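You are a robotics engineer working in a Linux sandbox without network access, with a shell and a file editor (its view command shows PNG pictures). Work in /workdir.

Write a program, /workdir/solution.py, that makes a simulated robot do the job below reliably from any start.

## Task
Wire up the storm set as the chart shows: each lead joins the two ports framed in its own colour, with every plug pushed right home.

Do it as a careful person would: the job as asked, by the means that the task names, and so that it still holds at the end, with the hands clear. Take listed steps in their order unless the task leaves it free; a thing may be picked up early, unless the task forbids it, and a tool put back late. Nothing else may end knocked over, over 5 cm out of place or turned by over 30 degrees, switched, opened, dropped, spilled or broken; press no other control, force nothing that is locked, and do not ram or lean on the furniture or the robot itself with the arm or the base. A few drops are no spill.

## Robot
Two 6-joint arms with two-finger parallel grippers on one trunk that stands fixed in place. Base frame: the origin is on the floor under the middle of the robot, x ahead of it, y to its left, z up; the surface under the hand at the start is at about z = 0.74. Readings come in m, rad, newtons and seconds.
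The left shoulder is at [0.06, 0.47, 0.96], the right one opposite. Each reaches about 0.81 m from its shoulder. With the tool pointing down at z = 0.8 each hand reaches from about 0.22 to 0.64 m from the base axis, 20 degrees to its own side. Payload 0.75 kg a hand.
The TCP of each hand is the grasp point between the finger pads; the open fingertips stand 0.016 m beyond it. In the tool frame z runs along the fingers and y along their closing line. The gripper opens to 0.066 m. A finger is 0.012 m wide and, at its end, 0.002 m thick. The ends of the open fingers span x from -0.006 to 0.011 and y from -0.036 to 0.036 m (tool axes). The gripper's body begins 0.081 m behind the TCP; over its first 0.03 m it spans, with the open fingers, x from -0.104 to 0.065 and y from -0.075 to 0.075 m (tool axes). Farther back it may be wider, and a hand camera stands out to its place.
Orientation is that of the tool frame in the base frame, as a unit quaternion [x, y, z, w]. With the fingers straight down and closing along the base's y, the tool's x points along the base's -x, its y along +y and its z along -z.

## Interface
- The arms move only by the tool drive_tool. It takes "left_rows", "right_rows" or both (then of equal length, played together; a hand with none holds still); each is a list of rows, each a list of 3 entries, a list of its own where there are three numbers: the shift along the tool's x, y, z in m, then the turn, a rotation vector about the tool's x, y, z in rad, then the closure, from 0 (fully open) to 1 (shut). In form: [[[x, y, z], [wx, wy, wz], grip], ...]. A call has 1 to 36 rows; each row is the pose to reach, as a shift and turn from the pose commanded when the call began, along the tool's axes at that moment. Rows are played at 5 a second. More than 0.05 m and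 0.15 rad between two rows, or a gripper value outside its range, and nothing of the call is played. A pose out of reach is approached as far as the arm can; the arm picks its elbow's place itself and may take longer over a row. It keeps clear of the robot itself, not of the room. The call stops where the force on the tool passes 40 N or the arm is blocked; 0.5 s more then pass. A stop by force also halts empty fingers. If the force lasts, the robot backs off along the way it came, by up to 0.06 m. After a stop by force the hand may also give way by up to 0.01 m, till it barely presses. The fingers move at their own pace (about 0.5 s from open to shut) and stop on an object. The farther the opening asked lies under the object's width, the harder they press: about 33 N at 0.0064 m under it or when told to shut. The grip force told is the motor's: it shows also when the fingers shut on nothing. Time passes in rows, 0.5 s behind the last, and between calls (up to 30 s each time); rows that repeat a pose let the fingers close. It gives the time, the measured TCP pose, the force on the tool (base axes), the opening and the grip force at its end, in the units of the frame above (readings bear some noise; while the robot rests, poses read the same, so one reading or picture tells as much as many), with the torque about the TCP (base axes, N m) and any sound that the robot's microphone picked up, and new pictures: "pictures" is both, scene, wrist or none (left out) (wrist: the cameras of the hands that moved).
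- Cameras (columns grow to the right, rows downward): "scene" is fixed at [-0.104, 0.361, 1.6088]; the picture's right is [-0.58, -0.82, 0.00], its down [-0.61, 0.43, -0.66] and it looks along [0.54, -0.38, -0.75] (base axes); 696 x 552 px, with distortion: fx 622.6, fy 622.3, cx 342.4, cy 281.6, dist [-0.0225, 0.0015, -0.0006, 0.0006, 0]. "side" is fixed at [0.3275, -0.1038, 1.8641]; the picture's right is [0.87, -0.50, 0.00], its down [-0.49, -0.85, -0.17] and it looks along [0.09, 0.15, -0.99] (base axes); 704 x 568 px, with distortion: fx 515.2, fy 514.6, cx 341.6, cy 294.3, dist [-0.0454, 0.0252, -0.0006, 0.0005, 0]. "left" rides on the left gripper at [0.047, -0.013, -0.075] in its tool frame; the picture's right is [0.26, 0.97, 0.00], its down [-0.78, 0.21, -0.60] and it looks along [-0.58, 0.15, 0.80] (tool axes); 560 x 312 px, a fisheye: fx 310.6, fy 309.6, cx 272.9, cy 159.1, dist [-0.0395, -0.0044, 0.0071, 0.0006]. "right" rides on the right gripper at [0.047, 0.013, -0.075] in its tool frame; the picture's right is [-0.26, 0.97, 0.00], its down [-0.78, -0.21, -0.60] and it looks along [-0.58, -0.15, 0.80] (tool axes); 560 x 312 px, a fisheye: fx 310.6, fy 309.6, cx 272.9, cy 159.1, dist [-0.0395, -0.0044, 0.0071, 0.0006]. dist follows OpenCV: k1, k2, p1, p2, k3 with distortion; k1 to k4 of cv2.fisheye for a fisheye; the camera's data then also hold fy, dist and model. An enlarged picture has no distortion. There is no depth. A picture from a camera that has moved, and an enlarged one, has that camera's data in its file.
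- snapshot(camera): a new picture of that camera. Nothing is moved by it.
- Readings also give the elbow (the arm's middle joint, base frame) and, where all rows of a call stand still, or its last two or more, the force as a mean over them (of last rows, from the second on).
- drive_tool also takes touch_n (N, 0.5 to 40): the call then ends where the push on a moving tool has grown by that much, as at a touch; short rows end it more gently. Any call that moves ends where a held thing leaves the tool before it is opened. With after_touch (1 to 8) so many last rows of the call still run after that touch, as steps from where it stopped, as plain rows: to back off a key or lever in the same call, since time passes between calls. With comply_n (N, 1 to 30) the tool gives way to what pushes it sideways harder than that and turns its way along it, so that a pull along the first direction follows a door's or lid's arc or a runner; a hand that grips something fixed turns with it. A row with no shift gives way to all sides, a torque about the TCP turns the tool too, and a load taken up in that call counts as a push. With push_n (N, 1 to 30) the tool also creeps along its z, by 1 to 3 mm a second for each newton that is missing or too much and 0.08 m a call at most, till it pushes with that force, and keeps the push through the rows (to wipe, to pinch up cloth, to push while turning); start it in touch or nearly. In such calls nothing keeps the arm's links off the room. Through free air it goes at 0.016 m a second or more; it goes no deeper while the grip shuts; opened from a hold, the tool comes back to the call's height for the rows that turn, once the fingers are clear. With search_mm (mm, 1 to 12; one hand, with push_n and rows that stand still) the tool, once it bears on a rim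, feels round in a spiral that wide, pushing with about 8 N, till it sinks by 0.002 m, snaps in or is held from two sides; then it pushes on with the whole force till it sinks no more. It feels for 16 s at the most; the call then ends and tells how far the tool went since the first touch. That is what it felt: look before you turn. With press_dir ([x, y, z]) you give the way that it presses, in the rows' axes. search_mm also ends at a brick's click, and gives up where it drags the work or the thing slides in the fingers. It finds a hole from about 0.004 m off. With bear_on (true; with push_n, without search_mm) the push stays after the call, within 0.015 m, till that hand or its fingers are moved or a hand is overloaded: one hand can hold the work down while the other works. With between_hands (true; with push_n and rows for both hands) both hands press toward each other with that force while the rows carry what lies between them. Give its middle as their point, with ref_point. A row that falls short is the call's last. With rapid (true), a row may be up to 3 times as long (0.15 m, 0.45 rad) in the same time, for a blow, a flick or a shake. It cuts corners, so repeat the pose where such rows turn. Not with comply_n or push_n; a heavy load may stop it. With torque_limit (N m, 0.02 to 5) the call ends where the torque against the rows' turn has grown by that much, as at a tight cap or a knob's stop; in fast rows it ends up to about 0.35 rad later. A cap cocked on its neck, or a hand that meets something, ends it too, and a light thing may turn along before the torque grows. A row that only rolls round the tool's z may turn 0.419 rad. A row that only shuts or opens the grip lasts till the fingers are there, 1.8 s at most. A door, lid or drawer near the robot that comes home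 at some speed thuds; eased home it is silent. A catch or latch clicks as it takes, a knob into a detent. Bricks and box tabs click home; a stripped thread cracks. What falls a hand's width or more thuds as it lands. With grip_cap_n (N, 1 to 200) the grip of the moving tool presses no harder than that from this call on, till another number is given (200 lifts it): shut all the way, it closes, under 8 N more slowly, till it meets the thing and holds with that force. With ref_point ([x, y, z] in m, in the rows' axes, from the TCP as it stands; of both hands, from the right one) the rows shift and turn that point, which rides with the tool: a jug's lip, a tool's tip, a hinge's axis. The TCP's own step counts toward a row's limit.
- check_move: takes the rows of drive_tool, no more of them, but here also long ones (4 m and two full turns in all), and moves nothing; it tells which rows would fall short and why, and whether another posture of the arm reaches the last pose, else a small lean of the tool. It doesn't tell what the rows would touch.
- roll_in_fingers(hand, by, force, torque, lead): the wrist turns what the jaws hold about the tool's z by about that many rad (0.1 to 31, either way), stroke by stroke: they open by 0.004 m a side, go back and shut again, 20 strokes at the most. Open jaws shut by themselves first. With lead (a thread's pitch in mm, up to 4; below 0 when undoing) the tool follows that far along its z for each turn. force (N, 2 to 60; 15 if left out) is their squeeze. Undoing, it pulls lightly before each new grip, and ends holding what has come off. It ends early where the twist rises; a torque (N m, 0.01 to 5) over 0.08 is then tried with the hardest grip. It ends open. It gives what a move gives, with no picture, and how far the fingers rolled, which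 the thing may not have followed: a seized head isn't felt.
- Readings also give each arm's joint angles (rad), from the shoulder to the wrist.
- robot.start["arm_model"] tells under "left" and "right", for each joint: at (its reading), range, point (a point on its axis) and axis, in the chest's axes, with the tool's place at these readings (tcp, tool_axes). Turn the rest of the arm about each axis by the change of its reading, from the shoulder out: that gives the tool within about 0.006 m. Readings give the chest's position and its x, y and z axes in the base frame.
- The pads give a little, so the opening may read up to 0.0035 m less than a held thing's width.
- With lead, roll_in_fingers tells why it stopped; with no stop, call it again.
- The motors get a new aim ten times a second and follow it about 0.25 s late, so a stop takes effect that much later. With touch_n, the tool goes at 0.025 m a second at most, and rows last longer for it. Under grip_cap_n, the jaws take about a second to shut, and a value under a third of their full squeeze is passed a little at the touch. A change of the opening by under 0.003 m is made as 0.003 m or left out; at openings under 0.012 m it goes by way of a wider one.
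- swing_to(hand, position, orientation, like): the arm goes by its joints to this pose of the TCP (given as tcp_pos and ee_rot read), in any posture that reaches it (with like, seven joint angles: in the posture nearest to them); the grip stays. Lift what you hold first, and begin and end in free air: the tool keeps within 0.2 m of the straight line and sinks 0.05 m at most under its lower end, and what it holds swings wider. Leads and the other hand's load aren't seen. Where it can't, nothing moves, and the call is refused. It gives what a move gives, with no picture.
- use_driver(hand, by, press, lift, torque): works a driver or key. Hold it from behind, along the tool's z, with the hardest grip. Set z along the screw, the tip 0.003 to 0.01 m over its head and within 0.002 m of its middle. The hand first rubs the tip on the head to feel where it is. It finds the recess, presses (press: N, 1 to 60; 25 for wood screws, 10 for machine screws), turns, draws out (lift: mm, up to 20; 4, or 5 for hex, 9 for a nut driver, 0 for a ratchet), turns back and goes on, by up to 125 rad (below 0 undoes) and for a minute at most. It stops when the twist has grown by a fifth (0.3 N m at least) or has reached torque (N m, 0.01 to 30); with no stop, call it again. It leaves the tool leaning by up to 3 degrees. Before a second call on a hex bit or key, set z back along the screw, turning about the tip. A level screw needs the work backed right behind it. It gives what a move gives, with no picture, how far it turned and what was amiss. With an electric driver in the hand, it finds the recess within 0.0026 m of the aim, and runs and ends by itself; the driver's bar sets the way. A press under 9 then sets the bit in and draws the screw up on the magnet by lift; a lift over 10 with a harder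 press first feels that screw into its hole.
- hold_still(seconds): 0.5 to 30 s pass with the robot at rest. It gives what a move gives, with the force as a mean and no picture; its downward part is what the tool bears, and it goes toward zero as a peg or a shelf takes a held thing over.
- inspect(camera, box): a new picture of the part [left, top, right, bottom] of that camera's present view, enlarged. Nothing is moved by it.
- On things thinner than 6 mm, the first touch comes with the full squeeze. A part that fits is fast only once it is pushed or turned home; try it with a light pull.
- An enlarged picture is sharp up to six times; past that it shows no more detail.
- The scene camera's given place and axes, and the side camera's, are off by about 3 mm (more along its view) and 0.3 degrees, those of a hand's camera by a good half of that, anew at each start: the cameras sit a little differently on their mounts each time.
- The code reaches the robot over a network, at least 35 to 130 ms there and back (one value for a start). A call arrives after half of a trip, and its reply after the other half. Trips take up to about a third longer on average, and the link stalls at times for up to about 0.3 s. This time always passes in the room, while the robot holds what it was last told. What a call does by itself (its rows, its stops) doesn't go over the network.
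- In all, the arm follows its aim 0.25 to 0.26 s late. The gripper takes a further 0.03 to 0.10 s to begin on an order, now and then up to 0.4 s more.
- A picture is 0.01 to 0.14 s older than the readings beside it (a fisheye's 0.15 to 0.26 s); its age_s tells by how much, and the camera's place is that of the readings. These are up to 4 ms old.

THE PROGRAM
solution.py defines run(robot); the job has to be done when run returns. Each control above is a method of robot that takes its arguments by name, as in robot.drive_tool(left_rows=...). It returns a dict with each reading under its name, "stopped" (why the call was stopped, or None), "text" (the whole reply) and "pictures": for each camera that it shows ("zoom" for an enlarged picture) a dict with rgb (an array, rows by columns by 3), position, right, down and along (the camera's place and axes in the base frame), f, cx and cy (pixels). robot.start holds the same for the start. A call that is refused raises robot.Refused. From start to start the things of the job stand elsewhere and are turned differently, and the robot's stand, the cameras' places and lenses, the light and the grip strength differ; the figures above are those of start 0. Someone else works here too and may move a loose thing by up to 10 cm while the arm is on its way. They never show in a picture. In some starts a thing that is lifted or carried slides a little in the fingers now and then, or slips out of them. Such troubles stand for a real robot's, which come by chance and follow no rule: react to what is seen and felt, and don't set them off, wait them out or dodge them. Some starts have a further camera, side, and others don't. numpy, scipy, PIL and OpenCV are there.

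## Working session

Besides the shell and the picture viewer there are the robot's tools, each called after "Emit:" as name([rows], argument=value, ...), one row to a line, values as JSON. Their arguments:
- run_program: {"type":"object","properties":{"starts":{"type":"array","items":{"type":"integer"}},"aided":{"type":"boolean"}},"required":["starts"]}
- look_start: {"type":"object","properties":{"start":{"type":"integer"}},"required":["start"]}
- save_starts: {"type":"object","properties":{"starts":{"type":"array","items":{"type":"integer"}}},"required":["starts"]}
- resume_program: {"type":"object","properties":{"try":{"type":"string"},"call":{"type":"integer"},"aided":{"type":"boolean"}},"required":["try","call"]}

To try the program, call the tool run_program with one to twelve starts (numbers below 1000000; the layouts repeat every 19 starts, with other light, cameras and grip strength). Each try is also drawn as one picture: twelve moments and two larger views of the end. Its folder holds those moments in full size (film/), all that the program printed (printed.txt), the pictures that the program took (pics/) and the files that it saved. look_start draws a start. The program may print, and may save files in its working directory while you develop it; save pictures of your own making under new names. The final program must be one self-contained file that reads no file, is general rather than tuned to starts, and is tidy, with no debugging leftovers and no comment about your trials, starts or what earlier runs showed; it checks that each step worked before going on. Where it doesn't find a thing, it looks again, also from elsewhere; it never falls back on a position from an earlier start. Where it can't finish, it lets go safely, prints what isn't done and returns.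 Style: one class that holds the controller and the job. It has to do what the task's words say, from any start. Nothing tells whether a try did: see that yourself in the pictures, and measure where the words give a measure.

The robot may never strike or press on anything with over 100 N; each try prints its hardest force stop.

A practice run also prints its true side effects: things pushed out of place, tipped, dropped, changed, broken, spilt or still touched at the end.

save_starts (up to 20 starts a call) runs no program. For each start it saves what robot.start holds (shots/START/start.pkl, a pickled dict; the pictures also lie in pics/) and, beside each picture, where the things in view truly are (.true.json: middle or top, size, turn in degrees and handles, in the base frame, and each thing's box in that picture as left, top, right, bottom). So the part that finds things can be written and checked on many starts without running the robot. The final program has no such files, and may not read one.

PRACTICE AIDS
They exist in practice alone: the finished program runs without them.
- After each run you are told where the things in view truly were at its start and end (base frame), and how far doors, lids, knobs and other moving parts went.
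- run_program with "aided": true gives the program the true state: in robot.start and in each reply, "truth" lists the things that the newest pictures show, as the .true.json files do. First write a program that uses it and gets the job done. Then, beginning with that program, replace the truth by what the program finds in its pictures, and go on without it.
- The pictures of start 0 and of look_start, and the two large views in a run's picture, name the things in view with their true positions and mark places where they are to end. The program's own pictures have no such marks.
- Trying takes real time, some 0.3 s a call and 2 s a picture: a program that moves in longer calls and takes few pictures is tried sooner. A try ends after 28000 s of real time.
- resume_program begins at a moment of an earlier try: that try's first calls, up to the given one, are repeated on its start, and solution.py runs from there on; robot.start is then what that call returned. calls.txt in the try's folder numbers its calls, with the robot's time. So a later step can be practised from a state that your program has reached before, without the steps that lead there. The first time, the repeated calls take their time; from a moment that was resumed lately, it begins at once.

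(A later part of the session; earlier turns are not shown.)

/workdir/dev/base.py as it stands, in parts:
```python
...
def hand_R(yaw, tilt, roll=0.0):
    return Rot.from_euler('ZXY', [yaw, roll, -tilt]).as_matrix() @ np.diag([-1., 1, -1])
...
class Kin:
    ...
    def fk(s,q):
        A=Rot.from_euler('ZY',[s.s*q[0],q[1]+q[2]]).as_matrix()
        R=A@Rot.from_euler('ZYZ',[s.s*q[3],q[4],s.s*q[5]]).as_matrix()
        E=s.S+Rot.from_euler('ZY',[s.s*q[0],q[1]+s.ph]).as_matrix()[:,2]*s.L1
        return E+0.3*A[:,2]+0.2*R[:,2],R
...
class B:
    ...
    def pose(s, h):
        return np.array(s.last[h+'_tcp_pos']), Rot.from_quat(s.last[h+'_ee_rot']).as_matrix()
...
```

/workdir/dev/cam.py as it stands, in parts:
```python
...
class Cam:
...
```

View /workdir/v/m.png

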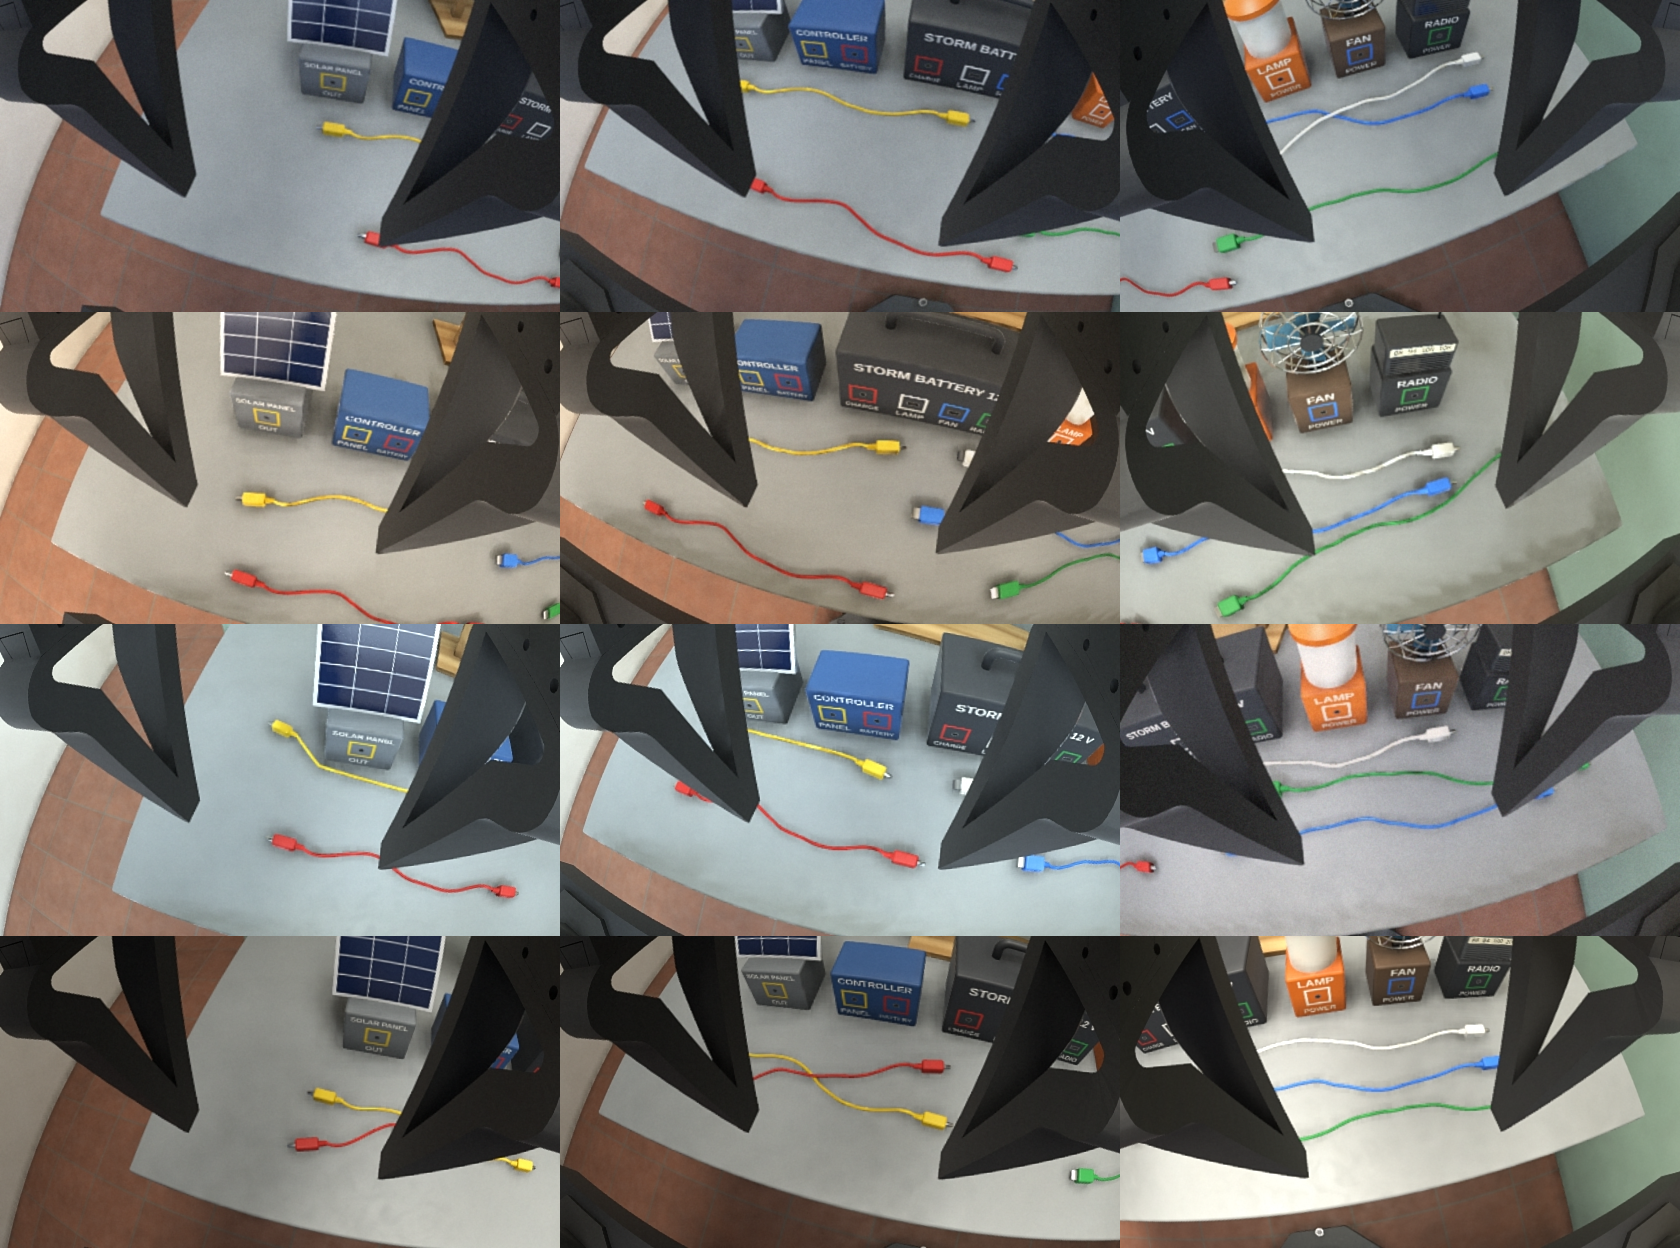

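```bash
mkdir -p /workdir/src; cd /workdir; cat > src/a_geometry.py <<'E'
"""Wire up the storm set: plug every lead into the two ports framed in its colour.

The hand cameras find the ports' frames, which also serve to calibrate both arms. Each
plug is then found on the table, fetched to a free spot if it can't be taken where it
lies, steered into its port by sight and pushed until it snaps home.
"""
from types import SimpleNamespace as Record

import cv2
import numpy as np
from scipy.optimize import least_squares
from scipy.spatial.transform import Rotation

COLOURS = ("yellow", "red", "white", "blue", "green")
SIDES = {"left": 1, "right": -1}
X, Y, Z = np.eye(3)

# The robot (m, rad, N).
SHOULDER = np.array([0.06, 0.47, 0.96])
UPPER_ARM, UPPER_ARM_BEND = np.hypot(0.05955, 0.3), np.arctan2(0.05955, 0.3)
FOREARM, HAND_LENGTH = 0.3, 0.2
JOINT_LOW = np.array([-2.9, -1.7, 0.55, -2.9, 0.25, -2.9])
JOINT_HIGH = np.array([2.9, 1.17, 3.0, 2.9, 2.1, 2.9])
JOINT_STIFFNESS = np.array([43, 265, 227, 78, 37, 10.4])
FULL_OPENING = 0.066
FINGERTIP = np.array([0.0035, 0.0, 0.016])

# The storm set (m). A plug's x axis runs to its tip, a port's into its device.
TABLE_HEIGHT = 0.74
PORT_HEIGHT = 0.04
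FRAME_HALF, FRAME_BAR = np.array([0.016, 0.015]), 0.003
BODY_HALF = {"round": np.array([0.014, 0.007, 0.007]), "flat": np.array([0.014, 0.009, 0.007])}
BODY_ROUNDING = 0.0032
TIP_LENGTH = {"round": 0.010, "flat": 0.009}
BOOT_END = 0.024
DEVICE_OVERHANG = 0.06


# ---------------------------------------------------------------- geometry

def about_x(angle):
    c, s = np.cos(angle), np.sin(angle)
    return np.array([[1, 0, 0], [0, c, -s], [0, s, c]])


def about_y(angle):
    c, s = np.cos(angle), np.sin(angle)
    return np.array([[c, 0, s], [0, 1, 0], [-s, 0, c]])


def about_z(angle):
    c, s = np.cos(angle), np.sin(angle)
    return np.array([[c, -s, 0], [s, c, 0], [0, 0, 1]])


def turn(vector):
    return cv2.Rodrigues(np.array(vector, float))[0]


def turn_between(start, end):
    """The rotation vector from one set of axes to another, in the first one's axes."""
    return Rotation.from_matrix(start.T @ end).as_rotvec()


def length(vectors):
    return np.linalg.norm(vectors, axis=-1)


def hand_axes(yaw, tilt, roll=0.0):
    """Tool axes with the fingers leaning towards `yaw` by `tilt`, rolled about that heading."""
    return about_z(yaw) @ about_x(roll) @ about_y(np.pi - tilt)


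def distance_to_segment(points, start, end):
    span = end - start
    along = np.clip((points - start) @ span / max(span @ span, 1e-12), 0, 1)
    return length(points - start - np.multiply.outer(along, span))


def forward(side, q):
    """TCP position and axes of an arm at the joint angles q."""
    waist = about_z(-side * q[0])
    forearm = waist @ about_y(q[1] + q[2])
    axes = forearm @ about_z(-side * q[3]) @ about_y(q[4]) @ about_z(-side * q[5])
    elbow = SHOULDER * [1, side, 1] + UPPER_ARM * waist @ about_y(q[1] + UPPER_ARM_BEND)[:, 2]
    return elbow + FOREARM * forearm[:, 2] + HAND_LENGTH * axes[:, 2], axes


def inverse(side, position, axes):
    """Joint angles for a TCP pose, elbow up; out of reach, the elbow comes out straight."""
    wrist = position - HAND_LENGTH * axes[:, 2] - SHOULDER * [1, side, 1]
    waist = np.arctan2(wrist[1], wrist[0])
    cosine = (wrist @ wrist - UPPER_ARM ** 2 - FOREARM ** 2) / (2 * UPPER_ARM * FOREARM)
    bend = np.arccos(np.clip(cosine, -1, 1))
    upper = (np.arctan2(np.hypot(wrist[0], wrist[1]), wrist[2])
             - np.arctan2(FOREARM * np.sin(bend), UPPER_ARM + FOREARM * np.cos(bend)))
    rest = (about_z(waist) @ about_y(upper + bend)).T @ axes
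    return np.array([-side * waist, upper - UPPER_ARM_BEND, bend + UPPER_ARM_BEND,
                     -side * np.arctan2(rest[1, 2], rest[0, 2]), np.arccos(np.clip(rest[2, 2], -1, 1)),
                     -side * np.arctan2(rest[2, 1], -rest[2, 0])])


def jacobian(side, q, joints=6):
    """How the TCP's position changes with each of the first joints."""
    here = forward(side, q)[0]
    return np.array([forward(side, q + 1e-6 * step)[0] - here for step in np.eye(6)[:joints]]).T / 1e-6


def joint_lag(side, q):
    """How far each joint sags from its command, and how far friction holds it back."""
    pointing = about_z(side * q[0]) @ forward(side, q)[1][:, 2]
    load = np.array([1, np.sin(q[1] + UPPER_ARM_BEND), np.sin(q[1] + q[2]), pointing[0]])
    sag = [0, load @ [-2.5, 13.6, 18.9, -3.8], load @ [-3.0, 2.8, 7.3, 6.4], 2, 1, -1]
    friction = [4.2, load @ [6.3, 9.6, 7.2, 5.3], load @ [3.8, 1.7, 4.1, 0.1], 4, 4.4, 3.4]
    return np.array(sag) / 1000, np.array(friction) / 1000


def hand_points(opening):
    """Points on the outside of the hand, in the tool frame."""
    depth = np.r_[np.arange(0.016, -0.03, -0.004), -0.04, -0.05]
    levels = [-0.05, -0.03, 0.0, 0.016]
    edges = [np.interp(depth, levels, x) for x in ([-0.028, -0.021, -0.007, -0.001], [0.027, 0.018, 0.011, 0.008])]
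    thickness = np.interp(depth, levels, [0.029, 0.025, 0.009, 0.002])
    fingers = [np.c_[x, opening / 2 + part * thickness, depth] for x in edges for part in (0.2, 1)]
    rail = [[x, y, z] for x, z in ((-0.02, -0.075), (0.016, -0.075), (-0.03, -0.1), (0.026, -0.1))
            for y in (0.025, 0.05, 0.075)]
    camera = [[x, y, z] for x, z in ((0.055, -0.071), (0.065, -0.083)) for y in (0.008, 0.026)]
    block = [[-0.102, 0.023, -0.095], [-0.111, 0.023, -0.119], [-0.075, 0.023, -0.138]]
    wrist = [[x, 0.035, z] for x in (-0.035, 0.035) for z in (-0.15, -0.23)]
    half = np.vstack(fingers + [rail, camera, block, wrist])
    return np.vstack([half, half * [1, -1, 1]])


def rounded_box(half):
    """Points on the surface of a plug's body."""
    a, b = np.meshgrid(*[np.linspace(0, np.pi / 2, 6)] * 2)
    octant = np.stack([np.cos(a) * np.cos(b), np.sin(a) * np.cos(b), np.sin(b)], -1).reshape(-1, 3)
    corner = half - BODY_ROUNDING + BODY_ROUNDING * np.unique(octant.round(9), axis=0)
    return np.vstack([corner * [i, j, k] for i in (-1, 1) for j in (-1, 1) for k in (-1, 1)])


BODY_POINTS = {kind: rounded_box(half) for kind, half in BODY_HALF.items()}
E
cat > src/b_vision.py <<'E'


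# ---------------------------------------------------------------- pictures

def camera_pose(picture):
    u, _, vt = np.linalg.svd(np.array([picture["right"], picture["down"], picture["along"]], float).T)
    return np.array(picture["position"], float), u @ vt


def project(view, points):
    local = (np.asarray(points) - view.p) @ view.R
    return view.f * local[..., :2] / np.maximum(local[..., 2:], 1e-4) + view.c


def rays(view, pixels):
    return np.c_[(pixels - view.c) / view.f, np.ones(len(pixels))] @ view.R.T


def pixels_per_metre(view, point):
    return view.f / ((point - view.p) @ view.R[:, 2])


def inside(view, pixels, border=3):
    return ((pixels > border) & (pixels < np.array(view.rgb.shape[1::-1]) - 1 - border)).all(-1)


def sample(image, pixels):
    return cv2.remap(image, pixels.astype(np.float32), None, cv2.INTER_LINEAR, borderMode=cv2.BORDER_REPLICATE)


def blur(image, sigma):
    return cv2.GaussianBlur(image, (0, 0), sigma)


def colour_strength(rgb, colour):
    r, g, b = np.moveaxis(rgb.astype(np.float32), -1, 0)
    if colour == "yellow":
        return np.minimum(r, g) - b
    if colour == "red":
        return r - np.maximum(g, b)
    if colour == "green":
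        return g - np.maximum(r, 0.8 * b)
    if colour == "blue":
        return b - 0.7 * r - 0.3 * g
    return np.minimum(np.minimum(r, g), b)


def colour_name(rgb):
    r, g, b = rgb
    if min(rgb) > 0.68 * max(rgb):
        return "white"
    if b >= max(r, g):
        return "blue"
    return "red" if g < 0.62 * r else "yellow" if g < 1.15 * r else "green"


# ---------------------------------------------------------------- fitting outlines to edges

def fall_across(image, outline, pixels, reach):
    """How much the image falls across an outline; `pixels` has a column for each trial place."""
    step = outline.normals[:, None] * reach
    fall = sample(image, pixels - step) - sample(image, pixels + step)
    return fall if outline.hue is None else (fall * outline.hue[:, None]).sum(-1)


def best_shift(image, outline, x, span, width, enough):
    """The shift in pixels that lays an outline best on the image's edges, and their mean contrast."""
    steps = np.linspace(-span, span, 2 * int(np.ceil(span / width)) + 1)
    shifts = np.stack(np.meshgrid(steps, steps), -1).reshape(-1, 2)
    fall = fall_across(image, outline, outline.pixels(x)[:, None] + shifts, width)
    contrast = np.tanh(fall / enough).mean(0)
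    return shifts[contrast.argmax()], contrast.max()


def nearest_edges(image, outline, pixels, reach):
    """Where the image falls most steeply across each point of an outline, and how steeply."""
    steps = np.arange(-reach - 0.5, reach + 0.51, 0.5)
    places = pixels[:, None] + outline.normals[:, None] * steps[:, None]
    along = outline.normals[:, None, ::-1] * [-1, 1]
    fall = sum(fall_across(image, outline, places + k * along, 0.75) for k in (-1, 0, 1)) / 3
    peak = fall.argmax(1)
    index, row = np.clip(peak, 1, len(steps) - 2), np.arange(len(pixels))
    before, at, after = (fall[row, index + k] for k in (-1, 0, 1))
    offset = steps[index] + 0.5 * np.clip(0.5 * (before - after) / np.minimum(before - 2 * at + after, -1e-6), -1, 1)
    return pixels + outline.normals * offset[:, None], at * (peak == index)


def fit_outline(view, image, make_outline, start, expected, spread, reaches):
    """Fit the parameters of an outline to the image's edges, given what is expected of them."""
    x, spread = np.array(start, float), np.array(spread, float)
    for reach in reaches:
        outline = make_outline(x)
        pixels = outline.pixels(x)
        edges, strength = nearest_edges(image, outline, pixels, max(reach, 2))
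        strength = strength / outline.strength
        usable = inside(view, pixels) & (strength > max(0.3 * np.percentile(strength, 80), 1e-6))
        if usable.sum() < 12:
            return None
        for _ in range(3):
            pixels = outline.pixels(x)
            miss = ((edges - pixels) * outline.normals).sum(1)
            slopes = np.array([((outline.pixels(x + 1e-3 * step) - pixels) * outline.normals).sum(1)
                               for step in np.diag(spread)]).T / 1e-3
            noise = max(0.2, 1.5 * np.median(abs(miss[usable])))
            weight = usable / (1 + (miss / noise / 2) ** 2) ** 2 / noise ** 2 * min(1, 100 / usable.sum())
            x = x + spread * np.linalg.solve(slopes.T @ (slopes * weight[:, None]) + np.eye(len(x)),
                                             slopes.T @ (weight * miss) - (x - expected) / spread)
    return Record(x=x, noise=noise, share=np.mean(usable & (abs(miss) < max(1.0, reaches[-1] / 2))))


def moved(position, axes, x):
    """A pose shifted and turned along its own axes."""
    return position + axes @ x[:3], axes @ turn(x[3:6])


def flat_outline(view, position, axes, points, normals, hue=None, strength=1.0):
    """The outline of marks on a device's face: x moves the face and, if given, widens the marks."""
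    def pixels(x, shift=0.0):
        p, R = moved(position, axes, x)
        return project(view, (points + normals * sum(x[6:]) + shift) @ R.T + p)

    def make(x):
        along = pixels(x, 1e-4 * np.cross(normals, X)) - pixels(x)
        across = along[:, ::-1] * [-1, 1] / length(along)[:, None]
        across *= np.sign(((pixels(x, 1e-4 * normals) - pixels(x)) * across).sum(1))[:, None]
        return Record(pixels=pixels, normals=across, hue=hue, strength=strength)
    return make


def body_outline(view, kind, position, axes, count=120):
    """The silhouette of a plug's body, less the part that its boot covers: x moves the body."""
    def make(x):
        p, R = moved(position, axes, x)
        corners = project(view, BODY_POINTS[kind] @ R.T + p)
        hull = cv2.convexHull(corners.astype(np.float32), returnPoints=False)[:, 0]
        hull = np.r_[hull, hull[0]]
        sides = np.diff(corners[hull], axis=0)
        way = np.r_[0, np.cumsum(length(sides))]
        stations = (np.arange(count) + 0.5) / count * way[-1]
        points = np.array([np.interp(stations, way, column) for column in BODY_POINTS[kind][hull].T]).T
        normals = sides[np.searchsorted(way, stations) - 1][:, ::-1] * [1, -1]
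        around = project(view, points @ R.T + p)
        normals *= (np.sign(((around - corners.mean(0)) * normals).sum(1)) / length(normals))[:, None]
        boot = project(view, p - np.outer([BODY_HALF[kind][0], BOOT_END + 0.004], R[:, 0]))
        free = distance_to_segment(around, *boot) > 0.0038 * pixels_per_metre(view, p)

        def pixels(x):
            p, R = moved(position, axes, x)
            return project(view, points[free] @ R.T + p)
        return Record(pixels=pixels, normals=normals[free], hue=None, strength=1.0)
    return make


# ---------------------------------------------------------------- ports

def frame_edges():
    points, normals = [], []
    for half, outward in ((FRAME_HALF, 1), (FRAME_HALF - FRAME_BAR, -1)):
        for side in np.array([[1, 0], [0, 1], [-1, 0], [0, -1]]):
            for along in np.linspace(-0.011, 0.011, 14):
                points.append(np.r_[0, side * half + side[::-1] * along])
                normals.append(np.r_[0, side * outward])
    return np.array(points), np.array(normals, float)


FRAME_POINTS, FRAME_NORMALS = frame_edges()
FRAME_CORNERS = np.array([[0, i * FRAME_HALF[0], j * FRAME_HALF[1]] for i in (-1, 1) for j in (-1, 1)])


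def hollow_quads(image, levels):
    """The corners of four-sided rings that stand out at any of these levels."""
    quads = []
    for level in levels:
        contours, tree = cv2.findContours((image > level).astype(np.uint8), cv2.RETR_CCOMP, cv2.CHAIN_APPROX_NONE)
        for hole, (*_, parent) in zip(contours, tree[0] if contours else []):
            if parent < 0 or len(hole) < 40:
                continue
            ring = contours[parent]
            area = cv2.contourArea(ring)
            quad = cv2.approxPolyDP(ring, 0.04 * cv2.arcLength(ring, True), True)[:, 0]
            if (len(quad) == 4 and 0.4 < cv2.contourArea(hole) / area < 0.85 and cv2.contourArea(quad) > 0.85 * area
                    and all(length(quad.mean(0) - other.mean(0)) > 8 for other in quads)):
                quads.append(quad.astype(float))
    return quads


def find_frames(view):
    """The coloured frames of the ports in a picture, each with its pose."""
    frames = []
    for colour in COLOURS:
        image = blur(colour_strength(view.rgb, colour), 0.8)
        for quad in hollow_quads(image, range(40, 220, 22) if colour == "white" else (10, 16, 24, 35, 50, 70, 95)):
            sight = rays(view, quad)
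            if (sight[:, 0] < 0.1).any():
                continue
            sight /= sight[:, :1]
            size = np.sqrt(cv2.contourArea(sight[:, 1:].astype(np.float32)))
            guess = view.p + sight.mean(0) * FRAME_HALF.sum() / size
            if abs(guess[2] - TABLE_HEIGHT - PORT_HEIGHT) > 0.06:
                continue
            scale = pixels_per_metre(view, guess)
            fit = fit_outline(view, image, flat_outline(view, guess, np.eye(3), FRAME_POINTS, FRAME_NORMALS),
                              np.zeros(7), np.zeros(7), [0.03] * 3 + [0.15] * 3 + [0.0005],
                              scale * np.array([0.003, 0.002, 0.0012, 0.001, 0.0006]))
            if fit is None or fit.share < 0.8 or abs(fit.x[6]) > 0.0007 or length(fit.x[3:6]) > 0.3:
                continue
            p, R = moved(guess, np.eye(3), fit.x)
            bars = project(view, (FRAME_POINTS - FRAME_NORMALS * FRAME_BAR / 2) @ R.T + p)
            if colour_name(np.median(sample(view.rgb, bars[None])[0], 0)) == colour:
                frames.append(Record(colour=colour, p=p, R=R, corners=project(view, FRAME_CORNERS @ R.T + p)))
    return frames


def port_kind(view, frame):
    """Whether the bright rim inside a frame is round or flat."""
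    angles = np.linspace(0, 2 * np.pi, 40)
    rims = {"round": 0.0036 * np.c_[0 * angles, np.cos(angles), np.sin(angles)],
            "flat": np.array([[0, y, z] for y in (-0.0069, 0.0069) for z in np.linspace(-0.003, 0.003, 10)])}
    image = blur(colour_strength(view.rgb, "white"), 1.0)
    return max(rims, key=lambda kind: np.median(sample(image, project(view, rims[kind] @ frame.R.T + frame.p)[None])))


def learn_face(view, frame, pitch=0.0002):
    """The edges of all that is printed round a port: frame, rim and lettering."""
    z, y = np.meshgrid(np.arange(-0.033, 0.034, pitch), np.arange(-0.03, 0.03, pitch), indexing="ij")
    pixels = project(view, np.stack([0 * y, y, z], -1) @ frame.R.T + frame.p)
    image = blur(sample(np.sqrt(view.rgb.astype(np.float32)), pixels), 1.0)
    along_y, along_z = cv2.Sobel(image, -1, 1, 0) / 8, cv2.Sobel(image, -1, 0, 1) / 8
    angle = 0.5 * np.arctan2(2 * (along_y * along_z).sum(-1), (along_y ** 2 - along_z ** 2).sum(-1))
    normal = np.stack([np.cos(angle), np.sin(angle)], -1)
    rise = along_y * normal[..., :1] + along_z * normal[..., 1:]
    strength = length(rise)
    grid = np.stack(np.indices(strength.shape)[::-1], -1)
    before, after = sample(strength, grid - normal), sample(strength, grid + normal)
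    edge = ((strength > np.maximum(before, 0.35)) & (strength >= after) & inside(view, pixels, 10)
            & ((abs(y) < FRAME_HALF[0] + 0.0025) | (abs(z) > FRAME_HALF[1] + 0.003)))
    edge = tuple(index[::max(1, edge.sum() // 1200)] for index in np.nonzero(edge))
    shift = 0.5 * (before - after)[edge] / np.minimum((before - 2 * strength + after)[edge], -1e-6)
    normals = np.c_[0 * shift, normal[edge]]
    return Record(points=np.c_[0 * shift, y[edge], z[edge]] + normals * shift[:, None] * pitch, normals=normals,
                  hue=-rise[edge] / strength[edge][:, None], strength=strength[edge])


def track_port(view, port):
    """The pose of a port, from whatever of its surroundings shows between the fingers."""
    image = blur(np.sqrt(view.rgb.astype(np.float32)), 0.8)
    face, scale = port.face, pixels_per_metre(view, port.p)
    make = flat_outline(view, port.p, port.R, face.points, face.normals, face.hue, face.strength)
    shift, _ = best_shift(image, make(np.zeros(6)), np.zeros(6), 0.003 * scale, 0.0003 * scale, 1.5)
    start = np.r_[port.R.T @ view.R[:, :2] @ shift / scale, 0, 0, 0]
    fit = fit_outline(view, image, make, start, np.zeros(6), [0.001, 0.002, 0.002] + [0.004] * 3,
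                      scale * np.array([0.0008, 0.0006, 0.0004]))
    return moved(port.p, port.R, fit.x) if fit and fit.share > 0.12 else None
E
cat > dev/t1.py <<'E'
import sys,time; sys.path.insert(0,'/workdir/dev')
import pickle
exec(open('/workdir/src/a_geometry.py').read()+open('/workdir/src/b_vision.py').read())
np.set_printoptions(precision=4,suppress=True,linewidth=170)
def V(d):
    p,R=camera_pose(d); return Record(rgb=d['rgb'],p=p,R=R,f=d['f'],c=np.array([d['cx'],d['cy']]))
L=pickle.load(open('/workdir/runs/002_start0/log.pkl','rb')); d=L[6]['pictures']['zoom']; print({k:v for k,v in d.items() if k!='rgb'})
v=V(d); t=time.time(); fs=find_frames(v); print(time.time()-t,[(f.colour,f.p,port_kind(v,f)) for f in fs])
f=min((f for f in fs if f.colour=='red'),key=lambda f:f.p[1]); face=learn_face(v,f); print(len(face.points))
port=Record(p=np.array([0.5227,0.2538,0.7796]),R=f.R,face=face)
for r in ('004','008'):
  L=pickle.load(open(f'/workdir/runs/{r}_start0/log.pkl','rb'))
  for o in L[1:]:
    if o['call'][0]=='inspect' and o['call'][1]['camera']=='left':
        v=V(o['pictures']['zoom']); t=time.time(); p,R=track_port(v,port); print(p,np.degrees(turn_between(np.eye(3),R)).round(2),'%.2f'%(time.time()-t))
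L=pickle.load(open('/workdir/runs/009_start0/log.pkl','rb'))
for o in L[1:]:
    if o['call'][0]=='inspect':
        v=V(o['pictures']['zoom']); print([(f.colour,f.p,port_kind(v,f)) for f in find_frames(v)])
from base import Kin
for h,s in SIDES.items():
    q=np.array([.3,.2,1.8,.5,.6,-1.]); print(forward(s,q)[0]-Kin(h).fk(q)[0],abs(forward(s,q)[1]-Kin(h).fk(q)[1]).max(),inverse(s,*forward(s,q)))
from base import hand_R
print(abs(hand_R(.3,.5,.2)-hand_axes(.3,.5,.2)).max())
print({k:v for k,v in L[0]['pictures']['left'].items() if k!='rgb'})
E
python3 dev/t1.py
```

```text
{'position': array([0.3674, 0.2476, 0.8298]), 'right': array([-0.213 ,  0.965 , -0.1529]), 'down': array([0.291 , 0.212 , 0.9329]), 'along': array([ 0.9327,  0.1543, -0.326 ]), 'f': 885.8, 'cx': 279.6, 'cy': 332.2, 'age_s': 0.197}
0.06484746932983398 [('yellow', array([0.5209, 0.3029, 0.7788]), 'round'), ('red', array([0.5226, 0.2493, 0.7792]), 'round')]
1746
[0.5227 0.2538 0.7796] [-0.39  0.07  1.73] 0.13
[0.5226 0.2531 0.7801] [-0.46  0.07  1.71] 0.09
[0.5225 0.2523 0.78  ] [-0.57  0.3   1.55] 0.09
[0.523  0.2525 0.78  ] [-0.51  0.08  1.57] 0.10
[0.5228 0.2529 0.7799] [-0.51  0.1   1.62] 0.09
[0.5228 0.2528 0.7798] [-0.5   0.17  1.68] 0.09
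[0.523  0.2528 0.7798] [-0.52  0.17  1.68] 0.10
[0.5234 0.2529 0.7799] [-0.52  0.18  1.59] 0.09
[0.5227 0.2535 0.7796] [-0.42  0.1   1.69] 0.08
[0.5229 0.2529 0.7794] [-0.53  0.17  1.72] 0.09
[0.5229 0.253  0.7798] [-0.52  0.28  1.63] 0.08
[0.5228 0.2522 0.78  ] [-0.53  0.12  1.57] 0.09
[0.5234 0.2518 0.7797] [-0.61  0.12  1.51] 0.09
[('red', array([0.5039, 0.1773, 0.7959]), 'round')]
[]
[]
[]
[]
[]
[('blue', array([0.5226, 0.0515, 0.7771]), 'flat')]
[]
[('white', array([0.4661, 0.0826, 0.7883]), 'round'), ('white', array([ 0.4913, -0.0966,  0.7879]), 'round'), ('blue', array([ 0.5024, -0.1994,  0.789 ]), 'round'), ('green', array([ 0.4763, -0.0119,  0.7894]), 'round'), ('green', array([ 0.514 , -0.3072,  0.7902]), 'round')]
[ 0. -0.  0.] 3.3306690738754696e-16 [ 0.3  0.2  1.8  0.5  0.6 -1. ]
[0. 0. 0.] 3.3306690738754696e-16 [ 0.3  0.2  1.8  0.5  0.6 -1. ]
1.1102230246251565e-16
{'position': array([0.2698, 0.1457, 1.1328]), 'right': array([-0.2545,  0.967 ,  0.0093]), 'down': array([0.7794, 0.1995, 0.5939]), 'along': array([ 0.5724,  0.1583, -0.8045]), 'f': 310.6, 'cx': 272.9, 'cy': 159.1, 'fy': 309.6, 'dist': array([-0.0395, -0.0044,  0.0071,  0.0006]), 'model': 'fisheye', 'age_s': 0.202}
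```

```bash
cd /workdir; python3 - <<'E'
import sys; sys.path.insert(0,'dev')
from base import *
from cam import Cam
ims=[]
for s,cam in ((5,'scene'),(6,'scene')):
    st=pickle.load(open(f'shots/{s}/start.pkl','rb')); c=Cam(st['pictures'][cam]); im=cv2.resize((255*(c.rgb/255)**0.6).astype(np.uint8)[...,::-1],None,fx=1.4,fy=1.4)
    for z,col in ((0.833,(0,0,255)),):
        for x in (0.0,0.1,0.16):
            uv=c.project(np.array([[x,y,z] for y in np.linspace(-.6,.6,25)]))*1.4; cv2.polylines(im,[uv.astype(np.int32)],False,col,1)
    for sd in (1,-1):
        uv=c.project(np.array([[0.06+0.1*np.cos(a),sd*.47+0.1*np.sin(a),0.833] for a in np.linspace(0,6.3,30)]))*1.4; cv2.polylines(im,[uv.astype(np.int32)],False,(0,255,0),1)
    ims.append(im[:730,:950])
cv2.imwrite('v/m.png',np.hstack(ims))
E
```

```text
(no output)
```

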